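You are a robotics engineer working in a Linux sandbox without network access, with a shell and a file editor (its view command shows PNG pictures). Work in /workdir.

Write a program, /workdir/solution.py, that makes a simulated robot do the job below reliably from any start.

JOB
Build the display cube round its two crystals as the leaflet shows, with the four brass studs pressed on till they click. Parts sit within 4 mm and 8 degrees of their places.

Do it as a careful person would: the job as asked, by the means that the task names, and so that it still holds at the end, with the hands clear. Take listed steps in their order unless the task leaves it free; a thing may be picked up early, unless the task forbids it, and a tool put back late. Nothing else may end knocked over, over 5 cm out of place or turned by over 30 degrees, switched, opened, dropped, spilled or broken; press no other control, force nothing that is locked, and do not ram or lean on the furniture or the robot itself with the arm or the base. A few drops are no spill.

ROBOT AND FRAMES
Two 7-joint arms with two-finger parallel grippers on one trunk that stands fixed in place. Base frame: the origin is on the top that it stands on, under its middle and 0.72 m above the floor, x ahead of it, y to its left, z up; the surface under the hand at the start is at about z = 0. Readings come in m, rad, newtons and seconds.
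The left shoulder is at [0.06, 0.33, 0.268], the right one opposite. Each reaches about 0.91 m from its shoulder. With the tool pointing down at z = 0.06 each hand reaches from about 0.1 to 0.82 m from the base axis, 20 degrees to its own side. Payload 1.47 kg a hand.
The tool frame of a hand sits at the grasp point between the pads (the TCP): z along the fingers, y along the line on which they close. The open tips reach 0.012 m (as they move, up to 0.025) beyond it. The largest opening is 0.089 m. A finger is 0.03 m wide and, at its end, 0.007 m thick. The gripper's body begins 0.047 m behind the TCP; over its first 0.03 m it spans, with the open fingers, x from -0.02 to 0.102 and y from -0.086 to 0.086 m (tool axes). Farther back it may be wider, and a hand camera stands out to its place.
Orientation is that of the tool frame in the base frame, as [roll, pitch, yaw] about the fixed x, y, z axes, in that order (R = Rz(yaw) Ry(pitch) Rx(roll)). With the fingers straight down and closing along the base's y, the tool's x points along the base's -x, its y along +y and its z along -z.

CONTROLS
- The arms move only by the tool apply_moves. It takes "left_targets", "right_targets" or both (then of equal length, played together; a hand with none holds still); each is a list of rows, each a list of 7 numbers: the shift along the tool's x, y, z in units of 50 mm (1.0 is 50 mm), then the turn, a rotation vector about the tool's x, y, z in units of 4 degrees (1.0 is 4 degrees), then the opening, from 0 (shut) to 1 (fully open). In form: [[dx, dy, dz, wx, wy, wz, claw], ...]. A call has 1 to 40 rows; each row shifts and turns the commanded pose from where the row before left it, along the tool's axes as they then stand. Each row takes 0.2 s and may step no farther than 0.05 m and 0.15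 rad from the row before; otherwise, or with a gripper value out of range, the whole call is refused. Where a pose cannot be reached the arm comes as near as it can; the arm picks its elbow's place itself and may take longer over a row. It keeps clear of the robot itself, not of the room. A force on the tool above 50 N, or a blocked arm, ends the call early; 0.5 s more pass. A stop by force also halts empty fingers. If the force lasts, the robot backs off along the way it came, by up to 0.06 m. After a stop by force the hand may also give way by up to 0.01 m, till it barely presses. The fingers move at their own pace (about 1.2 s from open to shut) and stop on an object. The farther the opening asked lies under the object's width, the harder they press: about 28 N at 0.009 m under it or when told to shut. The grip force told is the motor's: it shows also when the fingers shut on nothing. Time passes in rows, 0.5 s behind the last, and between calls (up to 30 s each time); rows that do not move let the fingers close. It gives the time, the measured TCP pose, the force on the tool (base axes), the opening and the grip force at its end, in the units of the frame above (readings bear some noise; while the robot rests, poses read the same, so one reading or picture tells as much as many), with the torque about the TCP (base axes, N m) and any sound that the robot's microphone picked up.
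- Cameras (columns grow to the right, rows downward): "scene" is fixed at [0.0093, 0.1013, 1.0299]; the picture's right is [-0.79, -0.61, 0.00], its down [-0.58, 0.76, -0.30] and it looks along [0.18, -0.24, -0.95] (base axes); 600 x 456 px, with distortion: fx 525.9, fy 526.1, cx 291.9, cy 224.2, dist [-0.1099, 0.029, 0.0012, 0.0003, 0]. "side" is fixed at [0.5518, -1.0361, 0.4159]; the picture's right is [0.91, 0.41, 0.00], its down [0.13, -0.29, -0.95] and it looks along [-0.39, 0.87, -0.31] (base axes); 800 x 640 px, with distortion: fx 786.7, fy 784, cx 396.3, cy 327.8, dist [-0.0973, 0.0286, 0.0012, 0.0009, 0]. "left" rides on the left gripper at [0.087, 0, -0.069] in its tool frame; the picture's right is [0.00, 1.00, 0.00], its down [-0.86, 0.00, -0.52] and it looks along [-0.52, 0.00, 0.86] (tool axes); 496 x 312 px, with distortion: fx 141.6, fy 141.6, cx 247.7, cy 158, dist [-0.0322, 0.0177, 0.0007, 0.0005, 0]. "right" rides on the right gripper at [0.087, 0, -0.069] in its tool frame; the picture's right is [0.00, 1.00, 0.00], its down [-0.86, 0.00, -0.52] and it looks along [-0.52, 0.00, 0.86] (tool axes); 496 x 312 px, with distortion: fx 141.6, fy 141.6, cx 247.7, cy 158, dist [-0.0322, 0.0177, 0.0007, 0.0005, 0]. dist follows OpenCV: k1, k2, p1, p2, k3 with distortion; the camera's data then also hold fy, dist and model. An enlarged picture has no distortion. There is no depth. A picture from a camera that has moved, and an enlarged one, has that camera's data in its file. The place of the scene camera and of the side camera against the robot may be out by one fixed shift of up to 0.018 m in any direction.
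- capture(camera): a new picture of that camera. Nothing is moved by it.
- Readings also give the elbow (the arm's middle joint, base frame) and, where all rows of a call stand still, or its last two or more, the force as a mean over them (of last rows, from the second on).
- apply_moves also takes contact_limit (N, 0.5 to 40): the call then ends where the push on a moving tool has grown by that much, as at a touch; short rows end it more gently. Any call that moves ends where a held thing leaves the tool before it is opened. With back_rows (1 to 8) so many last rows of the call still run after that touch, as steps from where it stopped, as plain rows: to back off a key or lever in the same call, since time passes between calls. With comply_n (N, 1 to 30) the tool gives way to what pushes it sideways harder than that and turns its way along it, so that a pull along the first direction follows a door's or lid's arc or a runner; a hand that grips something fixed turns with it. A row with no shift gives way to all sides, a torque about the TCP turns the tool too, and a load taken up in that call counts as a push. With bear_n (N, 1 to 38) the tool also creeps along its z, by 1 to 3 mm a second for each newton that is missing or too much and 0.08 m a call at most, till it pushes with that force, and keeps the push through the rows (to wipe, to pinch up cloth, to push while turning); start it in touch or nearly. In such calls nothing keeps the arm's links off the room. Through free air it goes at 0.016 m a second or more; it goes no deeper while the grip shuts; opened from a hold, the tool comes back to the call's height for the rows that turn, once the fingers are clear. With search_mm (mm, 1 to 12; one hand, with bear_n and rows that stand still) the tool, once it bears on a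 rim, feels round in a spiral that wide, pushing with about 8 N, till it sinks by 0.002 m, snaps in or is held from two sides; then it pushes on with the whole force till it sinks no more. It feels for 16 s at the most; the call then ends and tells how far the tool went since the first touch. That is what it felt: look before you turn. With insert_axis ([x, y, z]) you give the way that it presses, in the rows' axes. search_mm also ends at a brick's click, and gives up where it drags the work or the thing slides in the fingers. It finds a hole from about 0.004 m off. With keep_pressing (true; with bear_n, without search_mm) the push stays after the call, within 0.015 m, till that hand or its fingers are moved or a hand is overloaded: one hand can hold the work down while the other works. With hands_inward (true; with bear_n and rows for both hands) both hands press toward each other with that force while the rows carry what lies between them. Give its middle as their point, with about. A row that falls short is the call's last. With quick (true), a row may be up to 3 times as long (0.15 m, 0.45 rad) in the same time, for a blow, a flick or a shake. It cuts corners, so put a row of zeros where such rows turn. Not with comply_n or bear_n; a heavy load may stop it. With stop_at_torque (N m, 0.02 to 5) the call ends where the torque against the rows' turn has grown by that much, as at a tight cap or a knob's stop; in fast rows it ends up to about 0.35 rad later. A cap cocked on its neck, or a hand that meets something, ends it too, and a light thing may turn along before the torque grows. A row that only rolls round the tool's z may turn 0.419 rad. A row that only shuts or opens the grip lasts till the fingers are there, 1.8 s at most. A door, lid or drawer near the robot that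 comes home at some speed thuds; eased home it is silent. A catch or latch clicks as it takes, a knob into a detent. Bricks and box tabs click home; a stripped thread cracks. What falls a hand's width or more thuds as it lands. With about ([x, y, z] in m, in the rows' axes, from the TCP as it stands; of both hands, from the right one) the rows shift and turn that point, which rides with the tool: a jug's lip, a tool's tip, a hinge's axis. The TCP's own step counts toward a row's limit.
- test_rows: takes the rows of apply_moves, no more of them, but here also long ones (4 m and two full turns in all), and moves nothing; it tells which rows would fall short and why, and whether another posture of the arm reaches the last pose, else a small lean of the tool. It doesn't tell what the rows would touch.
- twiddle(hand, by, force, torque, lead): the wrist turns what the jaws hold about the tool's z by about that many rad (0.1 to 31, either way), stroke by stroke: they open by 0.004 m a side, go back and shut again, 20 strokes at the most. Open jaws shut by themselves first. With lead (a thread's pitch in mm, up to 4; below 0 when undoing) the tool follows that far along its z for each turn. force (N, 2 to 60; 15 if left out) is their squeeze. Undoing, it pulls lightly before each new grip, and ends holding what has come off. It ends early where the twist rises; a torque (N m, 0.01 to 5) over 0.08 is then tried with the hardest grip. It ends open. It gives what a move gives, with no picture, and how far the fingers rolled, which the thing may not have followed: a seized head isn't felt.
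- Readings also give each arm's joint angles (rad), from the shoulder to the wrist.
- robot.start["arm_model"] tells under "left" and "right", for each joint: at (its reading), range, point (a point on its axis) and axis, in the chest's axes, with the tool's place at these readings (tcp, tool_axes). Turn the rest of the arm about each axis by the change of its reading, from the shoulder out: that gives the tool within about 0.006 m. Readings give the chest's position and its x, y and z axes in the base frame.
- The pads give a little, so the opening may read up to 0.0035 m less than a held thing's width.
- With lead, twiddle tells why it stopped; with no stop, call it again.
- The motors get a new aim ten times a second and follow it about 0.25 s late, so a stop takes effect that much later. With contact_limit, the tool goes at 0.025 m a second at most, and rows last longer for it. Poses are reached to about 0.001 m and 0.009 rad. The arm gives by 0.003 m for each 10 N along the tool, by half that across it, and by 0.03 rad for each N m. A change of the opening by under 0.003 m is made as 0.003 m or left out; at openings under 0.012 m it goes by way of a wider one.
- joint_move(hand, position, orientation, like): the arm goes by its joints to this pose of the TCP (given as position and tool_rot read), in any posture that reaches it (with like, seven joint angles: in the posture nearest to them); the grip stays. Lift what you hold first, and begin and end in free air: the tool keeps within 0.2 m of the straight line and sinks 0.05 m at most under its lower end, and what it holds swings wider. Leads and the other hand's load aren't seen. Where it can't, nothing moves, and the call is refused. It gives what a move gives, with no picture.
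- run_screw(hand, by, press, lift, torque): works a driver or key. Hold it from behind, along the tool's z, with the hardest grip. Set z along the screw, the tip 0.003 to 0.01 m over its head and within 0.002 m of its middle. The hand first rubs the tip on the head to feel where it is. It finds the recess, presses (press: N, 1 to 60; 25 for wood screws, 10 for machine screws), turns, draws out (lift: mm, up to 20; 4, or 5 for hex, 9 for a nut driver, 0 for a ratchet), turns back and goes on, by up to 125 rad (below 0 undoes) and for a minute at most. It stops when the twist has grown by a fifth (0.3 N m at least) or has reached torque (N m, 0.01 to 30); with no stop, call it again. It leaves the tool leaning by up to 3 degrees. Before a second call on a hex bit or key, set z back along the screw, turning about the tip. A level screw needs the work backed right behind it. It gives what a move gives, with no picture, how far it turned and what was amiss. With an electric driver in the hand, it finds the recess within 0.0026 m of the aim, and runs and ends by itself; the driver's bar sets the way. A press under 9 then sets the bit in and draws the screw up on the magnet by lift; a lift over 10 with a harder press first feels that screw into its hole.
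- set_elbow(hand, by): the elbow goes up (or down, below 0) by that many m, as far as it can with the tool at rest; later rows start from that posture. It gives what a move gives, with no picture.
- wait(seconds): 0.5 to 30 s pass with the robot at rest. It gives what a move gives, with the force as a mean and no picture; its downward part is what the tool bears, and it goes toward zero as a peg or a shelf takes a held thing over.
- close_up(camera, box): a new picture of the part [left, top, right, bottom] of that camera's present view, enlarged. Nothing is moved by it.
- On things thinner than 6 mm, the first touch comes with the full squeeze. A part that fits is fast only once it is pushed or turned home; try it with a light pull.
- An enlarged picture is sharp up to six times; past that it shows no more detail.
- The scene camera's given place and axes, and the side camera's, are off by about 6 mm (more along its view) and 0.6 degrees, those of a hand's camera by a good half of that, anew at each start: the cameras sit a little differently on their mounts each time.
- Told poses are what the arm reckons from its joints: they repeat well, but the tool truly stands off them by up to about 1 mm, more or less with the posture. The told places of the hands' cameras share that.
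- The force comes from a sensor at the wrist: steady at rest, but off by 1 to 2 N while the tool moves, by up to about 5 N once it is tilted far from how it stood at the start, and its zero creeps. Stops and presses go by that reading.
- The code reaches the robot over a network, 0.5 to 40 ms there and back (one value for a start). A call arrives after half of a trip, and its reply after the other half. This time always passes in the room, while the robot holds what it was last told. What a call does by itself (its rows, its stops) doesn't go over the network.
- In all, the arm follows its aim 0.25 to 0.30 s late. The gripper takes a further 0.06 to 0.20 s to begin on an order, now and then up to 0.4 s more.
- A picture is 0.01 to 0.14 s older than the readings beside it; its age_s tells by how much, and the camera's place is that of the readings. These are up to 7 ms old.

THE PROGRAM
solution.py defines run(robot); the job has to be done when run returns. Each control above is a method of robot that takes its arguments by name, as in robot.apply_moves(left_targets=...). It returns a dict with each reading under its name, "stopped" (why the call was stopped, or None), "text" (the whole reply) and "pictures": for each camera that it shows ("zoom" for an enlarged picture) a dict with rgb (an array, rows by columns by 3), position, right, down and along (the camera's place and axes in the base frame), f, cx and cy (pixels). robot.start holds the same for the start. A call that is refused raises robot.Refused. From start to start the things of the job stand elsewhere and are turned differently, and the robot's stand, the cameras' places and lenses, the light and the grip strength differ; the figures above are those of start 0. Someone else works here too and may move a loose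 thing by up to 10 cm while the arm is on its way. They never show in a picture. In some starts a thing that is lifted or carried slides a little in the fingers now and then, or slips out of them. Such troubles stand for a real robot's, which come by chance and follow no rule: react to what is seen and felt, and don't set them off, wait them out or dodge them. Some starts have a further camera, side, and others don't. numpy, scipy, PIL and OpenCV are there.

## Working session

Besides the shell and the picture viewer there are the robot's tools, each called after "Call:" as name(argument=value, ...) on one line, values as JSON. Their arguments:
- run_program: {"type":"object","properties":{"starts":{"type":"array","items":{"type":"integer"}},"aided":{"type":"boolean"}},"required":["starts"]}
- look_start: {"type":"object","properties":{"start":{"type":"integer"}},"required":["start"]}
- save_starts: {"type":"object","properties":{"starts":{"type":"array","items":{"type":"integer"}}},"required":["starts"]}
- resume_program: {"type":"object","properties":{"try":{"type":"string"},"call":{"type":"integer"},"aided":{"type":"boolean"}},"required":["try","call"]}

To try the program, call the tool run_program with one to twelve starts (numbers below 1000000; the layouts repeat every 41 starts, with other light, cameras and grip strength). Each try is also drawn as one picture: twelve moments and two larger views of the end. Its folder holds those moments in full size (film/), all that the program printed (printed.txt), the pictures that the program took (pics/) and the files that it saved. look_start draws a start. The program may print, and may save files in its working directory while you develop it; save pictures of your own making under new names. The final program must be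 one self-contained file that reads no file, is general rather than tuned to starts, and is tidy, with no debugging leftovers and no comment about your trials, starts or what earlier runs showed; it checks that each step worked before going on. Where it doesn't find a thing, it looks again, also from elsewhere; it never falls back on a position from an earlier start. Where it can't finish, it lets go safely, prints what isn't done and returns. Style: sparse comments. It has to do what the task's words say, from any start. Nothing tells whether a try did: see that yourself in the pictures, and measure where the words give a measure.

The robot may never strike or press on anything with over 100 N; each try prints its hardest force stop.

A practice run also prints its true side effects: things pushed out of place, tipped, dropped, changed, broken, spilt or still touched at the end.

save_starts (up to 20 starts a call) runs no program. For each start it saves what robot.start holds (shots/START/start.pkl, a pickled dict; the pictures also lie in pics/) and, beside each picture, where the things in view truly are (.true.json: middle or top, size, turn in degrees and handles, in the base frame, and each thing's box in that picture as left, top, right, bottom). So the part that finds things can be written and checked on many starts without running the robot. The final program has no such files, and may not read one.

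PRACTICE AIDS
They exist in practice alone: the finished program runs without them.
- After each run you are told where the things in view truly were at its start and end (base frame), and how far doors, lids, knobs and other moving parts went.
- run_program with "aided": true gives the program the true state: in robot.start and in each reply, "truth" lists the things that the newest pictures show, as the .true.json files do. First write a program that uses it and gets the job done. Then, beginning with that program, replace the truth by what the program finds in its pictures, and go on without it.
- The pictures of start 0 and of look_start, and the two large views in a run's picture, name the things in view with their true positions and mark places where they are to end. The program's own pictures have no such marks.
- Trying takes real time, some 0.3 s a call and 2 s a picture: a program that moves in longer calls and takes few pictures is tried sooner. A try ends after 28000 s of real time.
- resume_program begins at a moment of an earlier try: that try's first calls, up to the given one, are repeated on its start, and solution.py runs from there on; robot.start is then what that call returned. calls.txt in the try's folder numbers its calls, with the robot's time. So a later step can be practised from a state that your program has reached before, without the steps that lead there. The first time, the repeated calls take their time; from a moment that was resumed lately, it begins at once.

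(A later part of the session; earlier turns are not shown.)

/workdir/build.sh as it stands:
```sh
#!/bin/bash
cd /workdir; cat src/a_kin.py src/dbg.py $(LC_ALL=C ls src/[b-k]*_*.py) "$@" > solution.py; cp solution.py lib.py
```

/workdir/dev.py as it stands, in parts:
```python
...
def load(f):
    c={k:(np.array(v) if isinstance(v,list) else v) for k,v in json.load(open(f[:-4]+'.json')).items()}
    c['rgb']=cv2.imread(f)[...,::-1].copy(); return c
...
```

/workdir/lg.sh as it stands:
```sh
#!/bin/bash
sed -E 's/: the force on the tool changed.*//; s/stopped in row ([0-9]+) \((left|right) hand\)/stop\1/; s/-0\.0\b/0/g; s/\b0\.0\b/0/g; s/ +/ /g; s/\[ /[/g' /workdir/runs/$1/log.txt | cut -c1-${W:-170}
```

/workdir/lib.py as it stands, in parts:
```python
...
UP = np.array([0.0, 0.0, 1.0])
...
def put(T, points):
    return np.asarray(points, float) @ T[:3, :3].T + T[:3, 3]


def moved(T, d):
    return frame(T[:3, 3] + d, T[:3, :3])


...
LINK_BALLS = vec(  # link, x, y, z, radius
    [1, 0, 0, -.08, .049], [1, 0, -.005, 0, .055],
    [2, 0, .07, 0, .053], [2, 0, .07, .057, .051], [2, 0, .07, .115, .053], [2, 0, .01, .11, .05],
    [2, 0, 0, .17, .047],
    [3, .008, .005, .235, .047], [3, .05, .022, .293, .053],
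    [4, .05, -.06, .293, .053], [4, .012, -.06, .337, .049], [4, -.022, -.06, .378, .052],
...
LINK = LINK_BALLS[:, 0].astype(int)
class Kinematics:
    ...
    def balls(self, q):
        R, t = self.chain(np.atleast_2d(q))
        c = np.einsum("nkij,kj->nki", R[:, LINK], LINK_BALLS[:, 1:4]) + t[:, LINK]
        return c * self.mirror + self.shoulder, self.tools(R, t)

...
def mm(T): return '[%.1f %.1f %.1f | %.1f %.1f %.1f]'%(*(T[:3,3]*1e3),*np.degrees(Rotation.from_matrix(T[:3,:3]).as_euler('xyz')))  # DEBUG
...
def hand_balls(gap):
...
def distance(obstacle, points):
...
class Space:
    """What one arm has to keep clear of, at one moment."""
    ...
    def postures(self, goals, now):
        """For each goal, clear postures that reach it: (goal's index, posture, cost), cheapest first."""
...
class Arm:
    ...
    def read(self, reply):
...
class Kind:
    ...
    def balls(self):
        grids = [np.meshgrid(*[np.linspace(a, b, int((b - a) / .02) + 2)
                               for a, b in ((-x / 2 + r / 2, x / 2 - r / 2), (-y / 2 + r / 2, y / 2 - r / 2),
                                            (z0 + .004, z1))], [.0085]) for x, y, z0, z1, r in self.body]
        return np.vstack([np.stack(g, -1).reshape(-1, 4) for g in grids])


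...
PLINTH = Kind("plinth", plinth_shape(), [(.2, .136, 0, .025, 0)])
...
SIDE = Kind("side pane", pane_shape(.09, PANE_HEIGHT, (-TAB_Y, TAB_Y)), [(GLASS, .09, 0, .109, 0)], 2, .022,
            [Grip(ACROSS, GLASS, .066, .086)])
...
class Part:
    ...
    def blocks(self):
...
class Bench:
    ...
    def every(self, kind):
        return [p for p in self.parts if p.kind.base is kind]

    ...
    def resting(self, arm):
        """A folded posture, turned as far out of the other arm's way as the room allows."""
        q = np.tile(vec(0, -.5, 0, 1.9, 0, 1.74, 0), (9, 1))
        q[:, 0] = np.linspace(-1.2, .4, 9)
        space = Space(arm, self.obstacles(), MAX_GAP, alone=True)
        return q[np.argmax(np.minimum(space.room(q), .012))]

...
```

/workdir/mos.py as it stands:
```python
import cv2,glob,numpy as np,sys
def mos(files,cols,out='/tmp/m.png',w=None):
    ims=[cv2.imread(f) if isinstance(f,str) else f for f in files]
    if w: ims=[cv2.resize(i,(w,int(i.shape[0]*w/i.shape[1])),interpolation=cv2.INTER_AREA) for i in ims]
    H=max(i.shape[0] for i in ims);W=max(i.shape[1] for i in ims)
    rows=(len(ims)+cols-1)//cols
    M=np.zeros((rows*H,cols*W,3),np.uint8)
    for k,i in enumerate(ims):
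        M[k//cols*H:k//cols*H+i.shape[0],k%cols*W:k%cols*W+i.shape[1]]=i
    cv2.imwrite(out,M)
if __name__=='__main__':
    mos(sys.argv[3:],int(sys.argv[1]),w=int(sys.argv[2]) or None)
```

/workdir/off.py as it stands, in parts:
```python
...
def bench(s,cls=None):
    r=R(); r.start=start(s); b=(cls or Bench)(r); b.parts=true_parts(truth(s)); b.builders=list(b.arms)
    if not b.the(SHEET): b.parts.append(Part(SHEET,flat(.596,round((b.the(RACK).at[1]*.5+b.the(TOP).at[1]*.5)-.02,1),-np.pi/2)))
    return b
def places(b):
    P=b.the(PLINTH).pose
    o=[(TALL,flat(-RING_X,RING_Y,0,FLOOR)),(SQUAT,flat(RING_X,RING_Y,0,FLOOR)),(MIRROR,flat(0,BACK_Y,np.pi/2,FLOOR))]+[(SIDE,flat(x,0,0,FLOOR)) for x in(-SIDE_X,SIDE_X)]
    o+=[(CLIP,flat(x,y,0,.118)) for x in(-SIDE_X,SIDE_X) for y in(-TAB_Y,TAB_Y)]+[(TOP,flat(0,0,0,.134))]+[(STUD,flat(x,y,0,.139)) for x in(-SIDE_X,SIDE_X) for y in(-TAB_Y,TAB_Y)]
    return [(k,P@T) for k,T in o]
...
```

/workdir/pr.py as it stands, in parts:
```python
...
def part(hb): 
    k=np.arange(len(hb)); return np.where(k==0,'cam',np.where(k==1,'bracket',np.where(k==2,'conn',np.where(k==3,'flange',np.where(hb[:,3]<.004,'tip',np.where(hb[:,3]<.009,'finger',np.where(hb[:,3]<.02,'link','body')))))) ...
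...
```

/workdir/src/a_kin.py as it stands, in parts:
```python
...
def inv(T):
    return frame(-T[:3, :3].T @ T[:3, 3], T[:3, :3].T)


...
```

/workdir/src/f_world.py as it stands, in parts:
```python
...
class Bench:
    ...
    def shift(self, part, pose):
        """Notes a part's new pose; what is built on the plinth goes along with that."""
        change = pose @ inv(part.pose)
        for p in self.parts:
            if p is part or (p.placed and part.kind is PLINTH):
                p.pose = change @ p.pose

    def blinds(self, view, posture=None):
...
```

View /tmp/m.png

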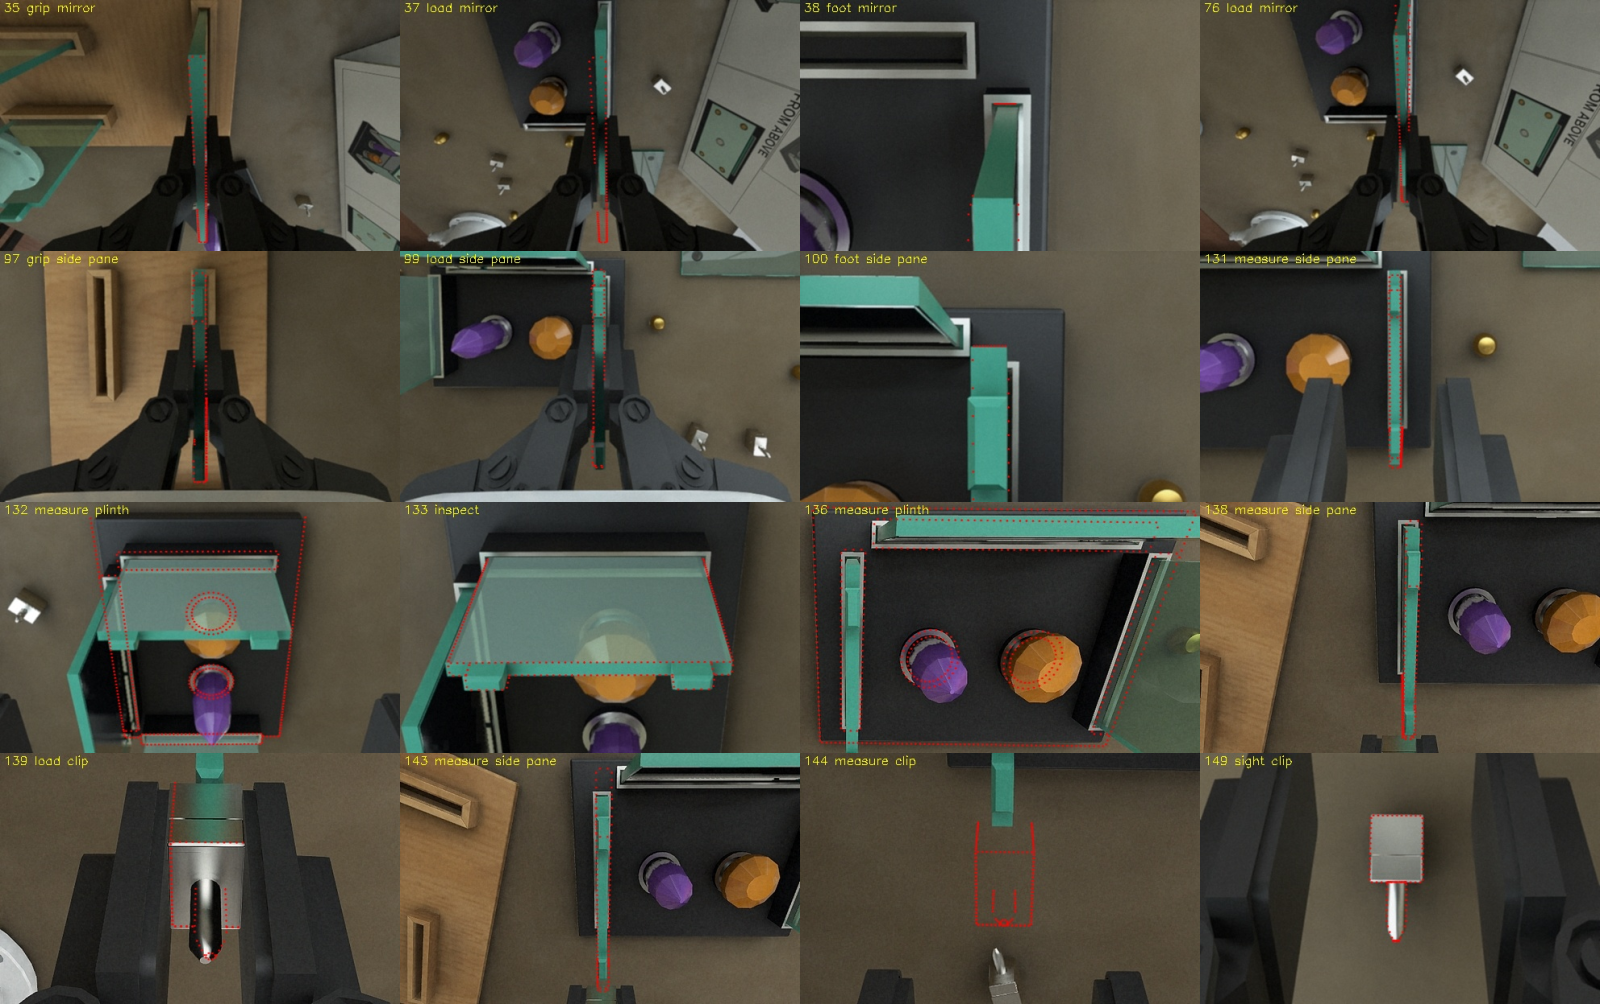

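```bash
cd /workdir/runs/025_start7; ls pics | wc -l; ls pics | sed -n '300,312p'; grep -n "" calls.txt | sed -n '400,450p' | cut -c1-150
```

```text
508
420_zoom.png
422_zoom.json
422_zoom.png
423_zoom.json
423_zoom.png
426_zoom.json
426_zoom.png
429_zoom.json
429_zoom.png
430_zoom.json
430_zoom.png
431_zoom.json
431_zoom.png
400:400 520.2 s close_up
401:401 520.3 s close_up
402:402 522.1 s joint_move
403:403 524.3 s joint_move
404:404 526.5 s joint_move
405:405 529.3 s apply_moves
406:406 531.0 s joint_move
407:407 533.1 s joint_move
408:408 535.3 s joint_move
409:409 536.6 s joint_move
410:410 538.6 s joint_move
411:411 538.6 s close_up
412:412 539.7 s apply_moves
413:413 542.7 s apply_moves
414:414 544.3 s apply_moves
415:415 544.3 s close_up
416:416 546.1 s apply_moves
417:417 547.3 s joint_move
418:418 549.3 s joint_move
419:419 549.3 s close_up
420:420 552.0 s apply_moves
421:421 552.1 s close_up
422:422 552.2 s close_up
423:423 553.2 s apply_moves
424:424 557.4 s apply_moves
425:425 557.5 s close_up
426:426 558.9 s apply_moves
427:427 560.3 s apply_moves
428:428 560.3 s close_up
429:429 577.2 s apply_moves
430:430 577.2 s close_up
431:431 578.5 s apply_moves
432:432 579.4 s apply_moves
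433:433 579.5 s close_up
434:434 579.6 s close_up
435:435 580.8 s apply_moves
436:436 587.2 s apply_moves
437:437 588.6 s apply_moves
438:438 590.0 s apply_moves
439:439 591.6 s apply_moves
440:440 592.7 s apply_moves
441:441 594.5 s apply_moves
442:442 594.5 s close_up
443:443 594.6 s capture
444:444 594.7 s capture
445:445 594.7 s capture
446:446 596.9 s apply_moves
447:447 597.9 s joint_move
448:448 597.9 s close_up
449:449 599.1 s apply_moves
450:450 603.6 s joint_move
```

```bash
cd /workdir/runs/025_start7; python - <<'E'
import json
for n in (400,419,422,434,442):
    d=json.load(open(f'pics/{n}_zoom.json')); print(n,{k:v for k,v in d.items() if k in('position','along','age_s')})
E
cd /workdir; sed -n '/^def sv/,/^def /p' dev.py; python - <<'E'
from dev import *
import pickle
from lib import *
for n in (132,136,138,143,144):
    d=pickle.load(open(f'/workdir/runs/025_start7/s{n}.pkl','rb')); print(n,d['hand'],mm(d['tool']),[mm(p) for p in d['poses']])
E
```

```text
def sv(run,n,arms={}):
    import lib
    d=pickle.load(open(glob.glob(f'/workdir/runs/{run:03d}*/s{n:03d}.pkl' if isinstance(run,int) else f'/workdir/runs/{run}/s{n:03d}.pkl')[0],'rb'))
    v=lib.View.__new__(lib.View); v.__dict__.update(d); v.cache={}; v.arm=None; v.open=d.get('open',np.ones(v.rgb.shape[:2],bool))
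    if d['hand']:
        v.arm=arms.get(d['hand']) or FA()
        if d['hand'] not in arms: v.arm.mount=d['mount']
    return v
132 left [307.6 -4.2 214.1 | -179.9 0.0 -90.9] ['[311.9 98.2 0.0 | -0.0 -0.0 -90.7]']
136 right [281.5 177.5 205.2 | -179.9 0.0 -0.7] ['[311.0 97.4 0.0 | -0.0 -0.0 -90.7]']
138 right [277.9 181.1 173.9 | -179.9 0.0 -0.7] ['[312.4 176.9 18.0 | 0.0 0.2 -90.4]']
143 right [274.5 177.1 174.0 | 179.9 0.2 -0.9] ['[312.4 176.9 18.0 | 0.0 0.4 -90.4]']
144 right [257.8 176.0 206.1 | -179.8 -0.1 -0.3] ['[257.9 176.3 118.0 | -0.2 -0.2 89.7]']Traceback (most recent call last):
  File "<stdin>", line 3, in <module>
FileNotFoundError: [Errno 2] No such file or directory: 'pics/400_zoom.json'
```

```bash
cd /workdir/runs; for d in 017* 018* 023* 025*; do echo "== $d: $(awk '/^pick/{n=$2; k++} /^  load/{ if (($2>1.2||$3<0.4) && !(k in s)) {s[k]=1; printf "%s slide %s(%s) %s; ", n,$2,$3,$NF} } /DROPPED/{printf "%s DROP z=%s; ",n,$0 ~ /crystal/ ? $6 : $5} /MISSED/{m[n]++} END{printf " picks %d; missed:",k; for (i in m) printf " %s %d",i,m[i]}' $d/log.txt)"; done
```

```text
== 017_start2: clip slide 3.5(0.74) t0; clip DROP z=180.5;  picks 16; missed: clip 3 mirror 10
== 017_start3: tall slide 0.0(0.35) t0; squat slide 5.5(0.45) t0; side slide 4.3(0.66) t1; stud slide 1.5(0.57) t4;  picks 16; missed:
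== 017_start5:  picks 18; missed:
== 017_start8:  picks 17; missed:
== 018_start0: clip slide 1.5(0.84) t0;  picks 24; missed: side 2
== 018_start4:  picks 0; missed:
== 023_start10:  picks 0; missed:
== 023_start6: mirror slide 19.5(0.71) t0;  picks 19; missed: side 3
== 023_start7: squat DROP z=80.3;  picks 2; missed:
== 023_start9:  picks 0; missed:
== 025_start10:  picks 18; missed:
== 025_start2: side DROP z=219.4;  picks 19; missed:
== 025_start7: squat DROP z=97.3; mirror slide 4.3(0.16) t1; side slide 5.3(0.69) t2;  picks 19; missed: clip 1 side 7 mirror 10
== 025_start9:  picks 19; missed:
```

```bash
cd /workdir; cat src/d_view.py
```

```text
# ---------------------------------------------------------------- pictures

class View:
    def __init__(self, picture, arm=None):
        self.rgb, self.arm = picture["rgb"], arm
        axes = np.array([picture["right"], picture["down"], picture["along"]], float).T
        self.told = frame(picture["position"] - (arm.bias if arm else np.zeros(3)),
                          Rotation.from_matrix(axes).as_matrix())
        self.f = vec(picture["f"], picture.get("fy", picture["f"]))
        self.c = vec(picture["cx"], picture["cy"])
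        self.dist = np.array(picture.get("dist", np.zeros(5)), float)
        self.size = vec(*self.rgb.shape[1::-1])
        self.tool, self.gap = (arm.T, arm.gap) if arm else (None, None)
        self.open = np.ones(self.rgb.shape[:2], bool)
        self.cache = {}

    @property
    def T(self):
        return self.told @ nudge(self.arm.mount) if self.arm else self.told

    def pixels(self, points, T=None):
        p = put(inv(self.T if T is None else T), points)
        z = np.maximum(p[..., 2], 1e-4)
        x, y = np.clip(p[..., 0] / z, -2.4, 2.4), np.clip(p[..., 1] / z, -2.4, 2.4)
        k1, k2, p1, p2, _ = self.dist
        r2 = x * x + y * y
        g = 1 + k1 * r2 + k2 * r2 * r2
        uv = np.stack([x * g + 2 * p1 * x * y + p2 * (r2 + 2 * x * x),
                       y * g + p1 * (r2 + 2 * y * y) + 2 * p2 * x * y], -1) * self.f + self.c
        return np.where(p[..., 2:] > 1e-3, uv, -1e4)

    def rays(self, uv):
        K = vec([self.f[0], 0, self.c[0]], [0, self.f[1], self.c[1]], [0, 0, 1])
        xy = cv2.undistortPoints(np.array(uv, float).reshape(-1, 1, 2), K, self.dist)[:, 0]
        return np.c_[xy, np.ones(len(xy))] @ self.T[:3, :3].T

    def on_level(self, uv, z):
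        d, o = self.rays(uv), self.T[:3, 3]
        return o + d * ((z - o[2]) / np.minimum(d[:, 2], -1e-3))[:, None]

    def inside(self, uv, border=2):
        u, v = np.moveaxis(np.clip(uv, 0, self.size - 1).astype(int), -1, 0)
        return ((uv > border) & (uv < self.size - 1 - border)).all(-1) & self.open[v, u]

    def box_round(self, points):
        uv = np.clip(self.pixels(points), 0, self.size - 1)
        share = min(max(((uv.max(0) - uv.min(0) + 4) / self.size).max(), 1 / 6), .98)
        half = share * self.size / 2
        middle = np.clip((uv.max(0) + uv.min(0)) / 2, half, self.size - half)
        return [float(v) for v in (*(middle - half), *(middle + half))]

    def chroma(self):
        """Log red/green and blue/green of each pixel."""
        if "chroma" not in self.cache:
            level = np.log(cv2.GaussianBlur(self.rgb.astype(np.float32), (0, 0), .7) + 14)
            self.cache["chroma"] = level[..., 0] - level[..., 1], level[..., 2] - level[..., 1]
        return self.cache["chroma"]

    def layer(self, cue):
        if cue == "any":
            return self.rgb.astype(np.float32) * .7
        if cue == "bright":
            return self.rgb.astype(np.float32).mean(2, keepdims=True)
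        red, blue = self.chroma()
        return {"teal": -90 * red, "purple": 45 * (red + blue), "warm": 70 * (red - blue)}[cue][..., None]

    def slopes(self, cue, blur):
        """Smoothed gradients, scaled so that a step edge reads about its height."""
        if (cue, blur) not in self.cache:
            layer = cv2.GaussianBlur(self.layer(cue), (0, 0), blur)
            gain = 2.5 * np.hypot(blur, 1) / 8
            self.cache[cue, blur] = [np.atleast_3d(cv2.Sobel(layer, -1, dx, 1 - dx, scale=gain)) for dx in (1, 0)]
        return self.cache[cue, blur]

    def edge_strength(self, cue, blur, uv, normal):
        """The step in the cue, across and along lines with these normals; uv is lines x samples x 2."""
        u, v = uv[..., 0].astype(np.float32), uv[..., 1].astype(np.float32)
        gx, gy = (cv2.remap(g, u, v, cv2.INTER_LINEAR).reshape(*u.shape, -1) for g in self.slopes(cue, blur))
        nx, ny = normal.astype(np.float32).T[:, :, None, None]
        across, along = gx * nx + gy * ny, gx * ny - gy * nx
        across = np.sqrt((across * across).sum(-1)) if cue == "any" else np.maximum(-across[..., 0], 0)
        return across, np.sqrt((along * along).sum(-1))


# ---------------------------------------------------------------- shapes

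def oblong(sx, sy, z, x=0.0, y=0.0):
    return vec([-sx, -sy, 0], [sx, -sy, 0], [sx, sy, 0], [-sx, sy, 0]) / 2 + [x, y, z]


def circle(r, z, x=0.0, y=0.0, n=32):
    a = np.arange(n) * 2 * np.pi / n
    return np.c_[x + r * np.cos(a), y + r * np.sin(a), np.full(n, z)]


def unit(v):
    return v / np.maximum(norm(v), 1e-12)[..., None]


class Solid:
    """A convex body through a stack of level rings."""

    def __init__(self, *rings):
        r = self.rings = np.array(rings)
        side = unit(np.cross(np.roll(r, -1, 1)[:-1] - r[:-1], r[1:] - r[:-1]))
        cap = np.tile(UP, (1, r.shape[1], 1))
        self.faces = np.concatenate([-cap, side, cap])
        self.normals = np.vstack([side.reshape(-1, 3), -UP, UP])
        self.offsets = (r.reshape(-1, 3) @ self.normals.T).max(0)

    def tipped(self, T):
        new = copy(self)
        new.rings, new.normals = put(T, self.rings), self.normals @ T[:3, :3].T
        new.offsets = self.offsets + new.normals @ T[:3, 3]
        return new

    def hides(self, points, eye):
        start, end = points @ self.normals.T - self.offsets + 2e-4, eye @ self.normals.T - self.offsets + 2e-4
        t = start / np.where(np.abs(start - end) < 1e-12, 1e-12, start - end)
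        enter, leave = np.where(start > end, t, 0).max(1), np.where(start < end, t, 1).min(1)
        return np.maximum(enter, 0) < np.minimum(leave, 1)

    def depths(self, eye, rays):
        """How far along each ray the body, a little grown, begins; 9 for a miss."""
        rate = rays @ self.normals.T
        t = (self.offsets + .0008 - eye @ self.normals.T) / np.where(np.abs(rate) < 1e-9, 1e-9, rate)
        enter, leave = np.where(rate < 0, t, 0).max(1), np.where(rate > 0, t, 9).min(1)
        return np.where(enter < leave, enter, 9)

    def edges(self, cue, creases=False, lowest=0):
        """Rows of: start, end, the two faces' normals, which way is out, shown as outline only, cue."""
        r, f, n = self.rings, self.faces, self.rings.shape[1]
        rows = [(r[i, k], r[i, (k + 1) % n], f[i, k], f[i + 1, k], f[i, k] + f[i + 1, k], not creases, cue)
                for i in range(lowest, len(r)) for k in range(n)]
        return rows + [(r[i, k], r[i + 1, k], f[i + 1, k], f[i + 1, k - 1], f[i + 1, k] + f[i + 1, k - 1],
                        n > 4 or not creases, cue) for i in range(len(r) - 1) for k in range(n)]


def brick(sx, sy, z0, z1, x=0.0, y=0.0):
    return Solid(oblong(sx, sy, z0, x, y), oblong(sx, sy, z1, x, y))


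def turned(*profile, x=0.0, y=0.0):
    return Solid(*[circle(r, z, x, y) for r, z in profile])


def loop(ring, cue, sign=1):
    """The edge of a patch that faces up and has more (or less) of the cue than what lies round it."""
    return [(a, b, UP, UP, sign * np.cross(b - a, UP), False, cue) for a, b in zip(ring, np.roll(ring, -1, 0))]


def tipped(T, edges):
    return [(put(T, a), put(T, b), *(T[:3, :3] @ v for v in ways), outline, cue) for a, b, *ways, outline, cue in edges]


class Shape:
    def __init__(self, solids, edges, spacing, clear=(), least=1):
        self.solids, self.bodies = solids, [*solids, *clear]
        rows = [(a + (b - a) * (k + .5) / n, unit(b - a), *rest) for a, b, *rest in edges
                for n in [max(int(norm(b - a) / spacing), least)] for k in range(n)]
        self.points, self.along, self.face_a, self.face_b, self.out, self.outline, self.cue = map(np.array, zip(*rows))
        self.corners = np.vstack([s.rings.reshape(-1, 3) for s in self.bodies])
        self.bulk = brick(*np.ptp(self.corners, axis=0)[:2], 0, self.corners[:, 2].max()) if solids else clear[0]

    def shown(self, view, pose, screens=()):
        """The edge points in sight: their indices, pixels and outward normals in the picture."""
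        eye = put(inv(pose), view.T[:3, 3])
        sight = eye - self.points
        a, b = (self.face_a * sight).sum(1) > 0, (self.face_b * sight).sum(1) > 0
        k = np.flatnonzero(np.where(self.outline, a ^ b, a | b))
        world = put(pose, self.points[k])
        uv = view.pixels(world)
        keep = view.inside(uv)
        for solid in self.solids:
            keep &= ~solid.hides(self.points[k], eye)
        for solid, T in [*screens, *gripper_screens(view)]:
            keep &= ~solid.hides(put(inv(T), world), put(inv(T), view.T[:3, 3]))
        along = view.pixels(world + 1e-4 * self.along[k] @ pose[:3, :3].T) - uv
        normal = unit(along[:, ::-1] * [1, -1])
        out = view.pixels(world + 1e-4 * unit(self.out[k]) @ pose[:3, :3].T) - uv
        normal *= np.where((normal * out).sum(1) < 0, -1, 1)[:, None]
        keep &= norm(along) > .25e-4 * view.f[0] / norm(sight[k])
        return k[keep], uv[keep], normal[keep]


def gripper_screens(view):
    if view.tool is None:
        return []
    if "gripper" not in view.cache:
        tip, half = tip_of(view.gap), view.gap / 2
        solids = [brick(.072, .108, -.16, -.05)]
        for s in (-1, 1):
            solids += [brick(.031, .0075, tip - .055, tip + .001, y=s * (half + .004)),
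                       brick(.034, .032, -.06, tip - .046, y=s * (half + .019)),
                       brick(.024, .019, tip - .06, tip - .007, y=s * (half + .0095))]
        view.cache["gripper"] = [(s, view.tool) for s in solids]
    return view.cache["gripper"]


def sweep(shape, views, pose, reach, step, turns=(0.0,), screens=(), axes=(0, 1)):
    """The best of a grid of shifts along two of the pose's axes and turns about the third; gives score and pose."""
    grids = [np.arange(-round(r / step), round(r / step) + 1) * step for r in np.broadcast_to(reach, 2)]
    shifts = np.stack(np.meshgrid(*grids), -1).reshape(-1, 2) @ pose[:3, list(axes)].T
    trials = [pose @ frame(R=rot(turn * np.eye(3)[3 - sum(axes)])) for turn in turns]
    scores, counts = np.zeros((2, len(trials), len(shifts)))
    for trial, score, count in zip(trials, scores, counts):
        for view in views:
            k, _, normal = shape.shown(view, trial, screens)
            stride = 1 + len(k) // 130
            k, normal = k[::stride], normal[::stride]
            blur = float(np.clip(round(.55 * step * view.f[0] / norm(pose[:3, 3] - view.T[:3, 3])), 1, 8))
            for cue in set(shape.cue[k]):
                m = shape.cue[k] == cue
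                uv = view.pixels(put(trial, shape.points[k[m]])[:, None] + shifts)
                across, along = view.edge_strength(cue, blur, uv, normal[m])
                seen = stride * view.inside(uv)
                score += (seen * across ** 2 / (across ** 2 + 6 * along ** 2 + 18 ** 2)).sum(0)
                count += seen.sum(0)
    scores /= np.maximum(counts, max(.8 * counts.max(), 12))
    turn, shift = np.unravel_index(scores.argmax(), scores.shape)
    return scores.max(), moved(trials[turn], shifts[shift] * (scores.max() > 0))


def match(shape, view, pose, window, screens=()):
    """Picture edges within window (m) of the shape's: points, pixels, normals, and how many were sought."""
    k, uv, normal = shape.shown(view, pose, screens)
    if not len(k):
        return np.zeros((0, 3)), uv, normal, 0
    span = max(window * view.f[0] / norm(put(pose, shape.points[k].mean(0)) - view.T[:3, 3]), 2.0)
    offsets = np.linspace(-span, span, 2 * int(span * 1.5) + 3)
    found, good = np.zeros(len(k)), np.zeros(len(k), bool)
    for cue in set(shape.cue[k]):
        m = shape.cue[k] == cue
        across, along = view.edge_strength(cue, 1.0, uv[m, None] + offsets[:, None] * normal[m, None], normal[m])
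        a, b, c = across[:, :-2], across[:, 1:-1], across[:, 2:]
        peak = (b >= a) & (b > c) & (b > 7) & (b > 1.6 * along[:, 1:-1])
        worth = np.where(peak, np.sqrt(b) * np.exp(-(offsets[1:-1] / span) ** 2), 0)
        row, j = np.arange(len(b)), worth.argmax(1)
        a, b, c = a[row, j], b[row, j], c[row, j]
        found[m] = offsets[j + 1] + (offsets[1] - offsets[0]) * .5 * (c - a) / np.maximum(2 * b - a - c, 1e-6)
        good[m] = worth.max(1) > 0
    return shape.points[k][good], (uv + found[:, None] * normal)[good], normal[good], len(k)


def misfit(view, pose, matches, T=None):
    points, uv, normal, _ = matches
    return ((view.pixels(put(pose, points), T) - uv) * normal).sum(1)


def fit(shape, views, pose, give, windows=(.002, .0012, .0007), screens=()):
    """Aligns the shape's edges with the pictures; give is the spread of the pose's six errors, in its own axes.

    Gives the pose and the share of the edge points that found an edge."""
    give, x = vec(*give), np.zeros(6)
    for window in windows:
        found = [(v, match(shape, v, pose @ nudge(x * give), window, screens), v.T) for v in views]
        found = [f for f in found if len(f[1][0]) >= 4]
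        if not found:
            return pose, 0.0

        def errors(x):
            return np.concatenate([misfit(v, pose @ nudge(x * give), m, T) for v, m, T in found])

        scale = np.concatenate([np.full(len(m[0]), max(.3 * window * v.f[0] / norm(pose[:3, 3] - T[:3, 3]), .7))
                                for v, m, T in found])
        e = errors(x)
        J = np.stack([(errors(x + 1e-3 * d) - e) / 1e-3 for d in np.eye(6)], 1)
        dx = np.zeros(6)
        for _ in range(8):
            w = min(.5, 40 / len(e)) / (1 + ((e + J @ dx) / scale) ** 2) ** 2
            dx = -np.linalg.solve(J.T @ (w[:, None] * J) + np.eye(6), J.T @ (w * e) + x)
        x = x + dx
    hits = (np.abs(e + J @ dx) < 2 * scale).sum()
    return pose @ nudge(x * give), hits / max(sum(m[3] for _, m, _ in found), 20)
```

```bash
cd /workdir; W=170 ./lg.sh 025_start2 | grep -B8 -A32 DROPPED; W=170 ./lg.sh 023_start6 | grep -A14 "pick mirror"
```

```text
 measure side pane [-79.7 0.8 18.0 | 0.3 0.4 -0.5] 0.94 TRUE[2.2 -0.9 0.5] t0
 measure plinth [0.3 -0.1 0 | 0 0 -0.3] 0.86 TRUE[0.6 -0.2 -0. ] t0
 inspect [0 -0.6 0 | 0 -0.2 0] 0.63 TRUE[1.1 -0.2 0.5] t0 [-0.1 -0.4 0 | 0.1 -0.2 0] 0.63
pick side pane 0 right 0 0.005 0.016 [] 264.4
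 sight side pane [272.1 219.7 10.0 | 0 0.1 -94.9] off [-0.2 0 0 | 0 0.1 -0.5] 0.84 0.94 TRUE[0.6 -0. 0.5] t0
 gap 0.0048 [-0.3 -0.8 0.3] [-0.2 0 0.3 | 0.1 -0.2 0.1] None
 grip [0.2 0 0 | 0 0 0] 0.76 TRUE[0.4 -0. 0.5] t0
 lifted 0 [-0.3 0. 0.2] stop7: the held thing left the tool; the commanded pose is now the measured one
 DROPPED side pane [271.6 219.4 174.5 | 179.9 0.2 175.0] stop7: the held thing left the tool; the commanded pose is now the measured one
LOST the side pane is not where it was
 TRUTH side pane [((0.271, 0.219, 0.065), 0), ((0.312, -0.016, 0.073), 0)]
outlook right [356.7 -56.1 380.5 | -165.6 0.6 88.9] 5 7 282.4
pick side pane 0 right 0 0.005 0.016 [] 282.4
 sight side pane [275.2 220.1 10.0 | 0 0.1 -95.0] off [0.7 0 0 | 0 0.1 0.3] 0.83 0.94 TRUE[1.4 -4.1 0.5] t0
 gap 0.0048 [-0.2 -0.9 0.1] [0.1 -0.3 0.3 | 0.1 -0.2 0.1] None
 grip [0 0 0 | 0 0 0] 0.72 TRUE[0.1 -4.2 0.5] t0
 lifted 0.0048 [-0.1 -0.1 -1. ] None
 measure plinth [-2.1 2.2 0 | 0 0 -0.1] 0.82 TRUE[2.8 -2.4 -0. ] t0
 load 0 0.82 0.0048 TRUE[0.3 -3.2 -0.2] t0
 foot [-0.2 -2.3 0 | 0 0 0] 0.96 TRUE[0.6 -0.9 -0.2] t0
 measure plinth [0.3 -0.4 0 | 0 0 0] 0.59 TRUE[2.5 -2. -0. ] t0
 at [0.7 0 0.4 | -0.2 -0.1 0.2] [-0.4 -1. 0.5] 0.0053
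 measure side pane [78.9 -0.5 18.0 | -0.1 -0.1 0] 0.95 TRUE[1.7 -0.8 0.5] t0
 measure plinth [1.0 -0.8 0 | 0 0 0] 0.8 TRUE[1.4 -1.2 -0. ] t0
 inspect [0 -0.5 0 | 0 0 0] 0.95 TRUE[1.2 -0. 0.5] t0 [0 -0.3 0.5 | 0.2 -0.1 -0.1] 0.96
pick clip 0 left 0 0.0132 0.016 [] 328.3
 sight clip [173.1 -97.2 0 | 0 0 6.8] off [-0.8 0.6 0 | 0 0 3.2] 0.62 0.79 TRUE[-0.3 -1.8 0. ] t0
 gap 0.0132 [0.3 -0.4 0.6] [0.2 0.1 0.4 | 0.1 0 0.2] None
 grip [0 0 0 | 0 0 0] 0.7 TRUE[-0.2 -1.8 0. ] t1
 lifted 0.0132 [0.5 -0.5 0.1] None
 measure plinth [-0.2 0.3 0 | 0 0 0.2] 0.86 TRUE[1.6 -1.6 -0. ] t0
 load 0 0.8 0.0132 TRUE[0.4 -0.7 0.3] t0
 measure side pane [-78.1 -0.6 18.0 | 0 0.3 0.3] 0.71 TRUE[1.4 -1.4 0.5] t0
 at [0 0.5 6.8 | -0.1 -0.2 0] [0.3 -0.2 0.1] 0.0132
 load 0 0.82 0.0132 TRUE[-0.4 -1.2 0.2] t0
 at [0 1.3 -0.1 | 0.1 0 -0.2] [-4.1 -0.4 6.1] 0.0128
 at [0 1.3 -0.1 | 0.1 0 -0.2] [-4.1 -0.4 6.1] 0.0128
 measure clip [-77.6 -32.7 118.0 | 0.2 -0.1 -179.9] 0.85 TRUE[-0.5 0.3 0. ] t0
pick clip 0 left -0.2 0.0132 0.016 [] 369.8
 sight clip [289.1 -226.2 0 | 0 0 30.4] off [-1.0 0.5 0 | 0 0 0.8] 0.75 0.9 TRUE[-1. -1.5 0. ] t0
 gap 0.0132 [0.5 -0.5 0.6] [0.1 0.1 0.3 | -0.1 -0.2 0.1] None
pick mirror left 0 0.005 0.016 153.8
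 sight mirror [394.3 210.1 10.0 | 0 0.1 13.0] off [1.3 0 0 | 0 0.1 -0.1] 0.83 0.96 TRUE[1. 1.7 0. ] t0
 gap 0.0047 [1.4 0.4 0.6] [0.1 0.2 0 | 0.1 0 0.1] None
 grip [-0.9 0 0 | 0 0 0] 0.88 TRUE[1.1 1.9 -0. ] t0
 lifted 0.0047 [0.6 0.4 -1. ] None
 measure plinth [0.7 0.5 0 | 0 0 0] 0.89 TRUE[-1.1 1.2 0. ] t0
 load 19.5 0.71 0.0047 TRUE[2. 1.8 19.3] t0
 foot [0 3.4 0 | 0 0 0] 0.75 TRUE[1.9 -1.5 19.3] t0
 measure plinth [-0.3 0 0 | 0 0 0] 0.87 TRUE[-0.8 1.2 0. ] t0
 at [1.3 0.9 -0.6 | 0.2 -0.2 0.3] [0.3 0.6 0. ] 0.0047
 measure mirror [-0.5 54.8 18.1 | -0.2 0.5 89.8] 0.94 TRUE[1.9 0.2 -0.1] t0
 measure plinth [0.5 0.4 0 | 0 0 0.1] 0.78 TRUE[-1.3 0.8 0. ] t0
 inspect [0 -0.2 0 | 0 -0.1 0] 0.26 TRUE[1.4 1.5 -0. ] t0 [0 0.4 1.4 | 0 0 0] 0.56
pick side pane right 0 0.005 0.016 200.6
 sight side pane [255.7 138.3 10.0 | 0 0.4 -76.9] off [-1.6 0 0 | 0 0.4 -0.1] 0.87 0.97 TRUE[-0.6 2.4 0.5] t0
```

```bash
cd /workdir/runs/025_start7; ls film | tr '\n' ' '; sed -n '455,475p' calls.txt | tr '\n' ';'; python /workdir/mos.py 3 520 $(ls film/* | tail -6)
```

```text
00_0s.png 01_40s.png 02_94s.png 03_136s.png 04_189s.png 05_295s.png 06_421s.png 07_628s.png 08_718s.png 09_798s.png 10_916s.png 11_980s.png 455 608.9 s close_up;456 609.0 s close_up;457 611.5 s apply_moves;458 613.2 s joint_move;459 613.3 s close_up;460 614.6 s apply_moves;461 616.7 s joint_move;462 620.8 s joint_move;463 620.8 s close_up;464 627.8 s joint_move;465 629.2 s joint_move;466 631.6 s joint_move;467 633.0 s joint_move;468 635.2 s joint_move;469 636.9 s apply_moves;470 639.6 s joint_move;471 640.9 s joint_move;472 642.3 s joint_move;473 644.2 s joint_move;474 644.2 s close_up;475 645.1 s apply_moves;
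```

View /tmp/m.png

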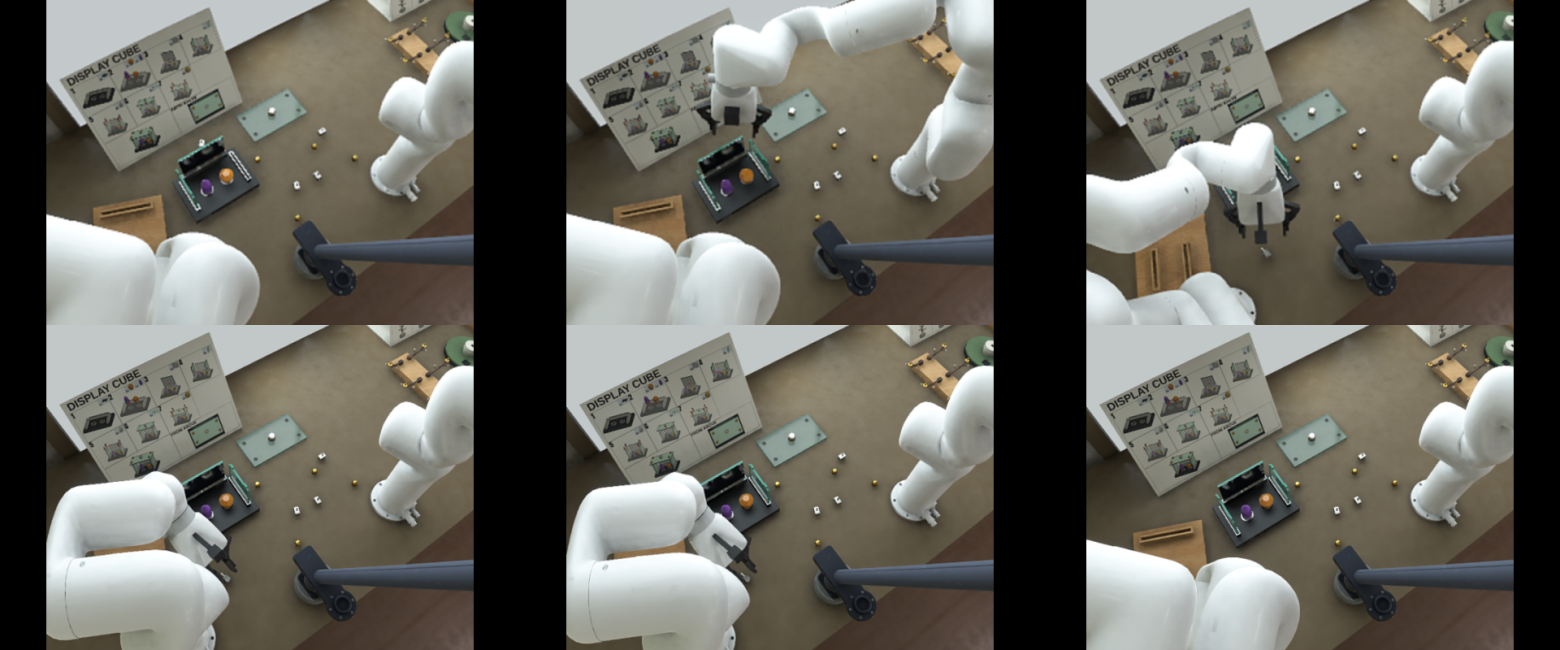

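```bash
cd /workdir; cat > /tmp/c.py <<'E'
import sys; sys.path.insert(0,'/workdir')
from off import *
b=bench(7,Job)
for a in b.arms: a.q=b.resting(a)
for k,T in places(b)[:5]:
    p=[p for p in b.every(k) if not p.placed][0]; p.pose,p.placed=T,True
d=pickle.load(open('/workdir/runs/025_start7/s149.pkl','rb')); print(mm(d['tool']),mm(d['poses'][0]))
arm=b.arms[0]; T=moved(d['tool'],-.034*UP)
sp=Space(arm,[],.029,other=b.resting(arm.other))
for i,q,c in sp.postures([T],arm.q)[:3]:
    cen,TT=arm.kin.balls(q); balls=np.vstack([np.c_[cen[0],LINK_BALLS[:,4]],np.c_[put(TT[0],hand_balls(.029)[:,:3]),hand_balls(.029)[:,3]]])
    r=np.min([distance(o,balls[:,:3])-balls[:,3] for p in b.every(SIDE) for o in p.blocks()],0); k=r.argmin(); print(q.round(2),k,len(LINK),balls[k].round(3),r[k].round(4))
print(LINK_BALLS[-12:])
d=pickle.load(open('/workdir/runs/025_start7/s143.pkl','rb')); print(np.linalg.svd(d['poses'][0][:3,:3])[1])
E
python /tmp/c.py
```

```text
[140.3 178.3 91.0 | 179.8 -51.7 -166.1] [131.9 176.2 0.0 | -0.0 0.0 -166.7]
[-1.41  1.56  1.36  2.75 -0.86  1.5  -1.63] 26 23 [0.255 0.206 0.15  0.043] -0.0066
[ 1.2  -0.02 -0.77  2.8   0.53  1.19 -2.89] 26 23 [0.255 0.206 0.15  0.043] -0.0066
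[ 1.2  -0.02 -0.78  2.8   0.53  1.19 -2.89] 26 23 [0.255 0.206 0.15  0.043] -0.0066
[[ 4.    -0.022 -0.06   0.378  0.052]
 [ 4.    -0.025  0.     0.38   0.048]
 [ 4.    -0.025  0.     0.43   0.045]
 [ 5.    -0.025  0.     0.477  0.046]
 [ 5.    -0.025 -0.04   0.525  0.042]
 [ 5.    -0.025 -0.055  0.578  0.04 ]
 [ 5.    -0.025 -0.052  0.635  0.046]
 [ 6.    -0.025  0.012  0.635  0.05 ]
 [ 6.    -0.065  0.01   0.635  0.048]
 [ 6.    -0.101  0.     0.632  0.05 ]
 [ 6.    -0.101  0.     0.69   0.046]
 [ 6.    -0.158  0.     0.62   0.024]]
[1.1948 1.1946 0.9999]
```

```bash
cd /workdir; python - <<'E'
p='src/f_world.py'; s=open(p).read()
s=s.replace('''        change = pose @ inv(part.pose)
        for p in self.parts:
            if p is part or (p.placed and part.kind is PLINTH):
                p.pose = change @ p.pose
''','''        change, part.pose = pose @ inv(part.pose), pose
        for p in self.parts if part.kind is PLINTH else ():
            p.pose = change @ p.pose if p.placed else p.pose
''')
open(p,'w').write(s)
E
./build.sh; grep -n "def inv" -A6 src/a_kin.py; cd runs/023_start6; python /workdir/mos.py 4 496 $(ls *grip_mirror.jpg *load_mirror.jpg *foot_mirror.jpg | head -3)  $(ls *grip_side_pane.jpg | head -1) $(ls *load_side_pane.jpg *foot_side_pane.jpg | head -8); W=170 ../../lg.sh 023_start6 | grep -A45 "pick side" | grep -v plinth | head -50
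```

```text
72:def inv(T):
73-    return frame(-T[:3, :3].T @ T[:3, 3], T[:3, :3].T)
74-
75-
76-def put(T, points):
77-    return np.asarray(points, float) @ T[:3, :3].T + T[:3, 3]
78-
pick side pane right 0 0.005 0.016 200.6
 sight side pane [255.7 138.3 10.0 | 0 0.4 -76.9] off [-1.6 0 0 | 0 0.4 -0.1] 0.87 0.97 TRUE[-0.6 2.4 0.5] t0
 gap 0.0047 [0.4 -0.9 0.3] [-0.1 0 -0.2 | -0.1 0 0] None
 grip [-0.2 0 0 | 0 0 0] 0.58 TRUE[-1.7 1.6 0.5] t0
 lifted 0.0047 [0.2 0.2 -0.4] None
 load 0 0.65 0.0047 TRUE[-1. 1.7 0.5] t0
 foot [0.1 0.8 0 | 0 0 0] 0.96 TRUE[-1.1 0.9 0.5] t0
 at [0.3 0.1 -0.3 | 0 -0.2 0.1] [0. -0.1 0.4] 0.0047
 measure side pane [-78.0 0.1 18.0 | 0 0.1 0] 0.75 TRUE[-1.8 0.9 0.5] t0
 inspect [0 -0.1 0 | 0 -0.1 0.1] 0.6 TRUE[-2. 1. 0.5] t0 [0 -0.1 0.8 | 0 -0.2 0] 0.69
pick side pane right -0.25 0.005 0.016 255.7
 sight side pane [237.7 215.3 10.0 | 0 0.1 -77.1] off [-0.7 0 0 | 0 0.1 -0.2] 0.79 0.97 TRUE[-1.4 1.6 0.5] t0
 gap 0.0047 [-0.3 -0.3 -0.1] [0 -0.4 0.8 | 0 -0.2 0.2] None
 grip [-0.2 0 0 | 0 0 0] 0.69 TRUE[-1.9 1.8 0.5] t0
 lifted 0.0047 [-0.4 -0.5 -0.8] None
 load 0 0.7 0.0047 TRUE[-1.4 1.9 0.7] t0
 foot [0.4 0.3 0 | 0 0 0] 0.81 TRUE[-0.8 1.6 0.7] t0
 at [-0.3 0 19.4 | 0.3 -0.2 0.1] [-1.1 -0.3 -0.2] 0.0047
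 load 0 0.73 0.0047 TRUE[-1.8 1.7 0.1] t0
 MISSED
 load 0 0.7 0.0047 TRUE[-1.7 1.7 -0.1] t0
 foot [0 0.4 0 | 0 0 0] 0.94 TRUE[-1.6 1.3 -0.1] t0
 at [0.1 0.6 20.2 | -0.2 0.3 0.1] [-1.1 -0.4 -0.5] 0.0047
 load 0 0.74 0.0047 TRUE[-1.8 1.5 0.3] t0
 MISSED
 load 0 0.7 0.0047 TRUE[-1.9 1.4 0.8] t0
 foot [-0.1 0 0 | 0 0 0] 0.94 TRUE[-1.8 1.4 0.8] t0
 at [0 2.1 21.3 | 0.4 0.3 0.1] [-0.3 -0.4 -0.1] 0.0047
 load 0 0.75 0.0047 TRUE[-1.8 0.5 0.2] t0
 MISSED
 load 0 0.69 0.0047 TRUE[-1.9 1.2 0.7] t0
 foot [0 0.1 0 | 0 0 0] 0.89 TRUE[-1.9 1.2 0.7] t0
 at [0.2 -0.2 -0.1 | -0.2 -0.2 -0.4] [-0.4 -0.3 0.2] 0.0047
 measure side pane [78.2 -0.8 18.0 | 0 -0.2 0.1] 0.81 TRUE[-1.2 1.2 0.5] t0
 inspect [-0.1 -0.3 0 | 0 0 0] 0.95 TRUE[-1.4 1.4 0.5] t0 [-0.1 -0.4 0.3 | 0 -0.1 0] 0.95
pick clip left 0 0.02 0.016 relay 324.0
 sight clip [447.9 -57.5 0 | 0 0 57.4] off [0.9 0.2 0 | 0 0 -1.1] 0.68 0.82 TRUE[1. -0.6 -0. ] t0
 gap 0.02 [0.1 0.2 0.5] [-0.1 0.1 -0.1 | -0.2 -0.1 -0.1] None
 grip [0.5 1.0 0 | 0 0 0] 0.89 TRUE[0.8 -0.4 -0. ] t0
 lifted 0.02 [0.2 -0.1 0.2] None
 load 0 0.81 0.02 TRUE[1.7 -1.4 -0.6] t0
 set down [0.1 -0.2 0 | 0 -0.2 -0.2] [0.1 -0.1 0.8] stop12
pick clip left 0 0.0132 0.016 356.9
 sight clip [317.6 -273.1 0 | 0 0 59.8] off [-0.5 0.1 0 | 0 0 0] 0.63 0.74 TRUE[2.1 -1.5 0. ] t0
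 gap 0.0127 [0.2 -0.2 0.9] [-0.2 0 0 | 0 0.1 -0.1] None
 grip [-0.6 0.1 0 | 0 0 0] 0.62 TRUE[1.4 -1.3 -0. ] t0
 lifted 0.0127 [0. 0.3 0.2] None
 load 0 0.86 0.0127 TRUE[0.9 -2. 0.7] t0
 measure side pane [-78.2 -0.1 18.0 | 0 -0.1 -0.3] 0.7 TRUE[-1.7 1. 0.5] t0
```

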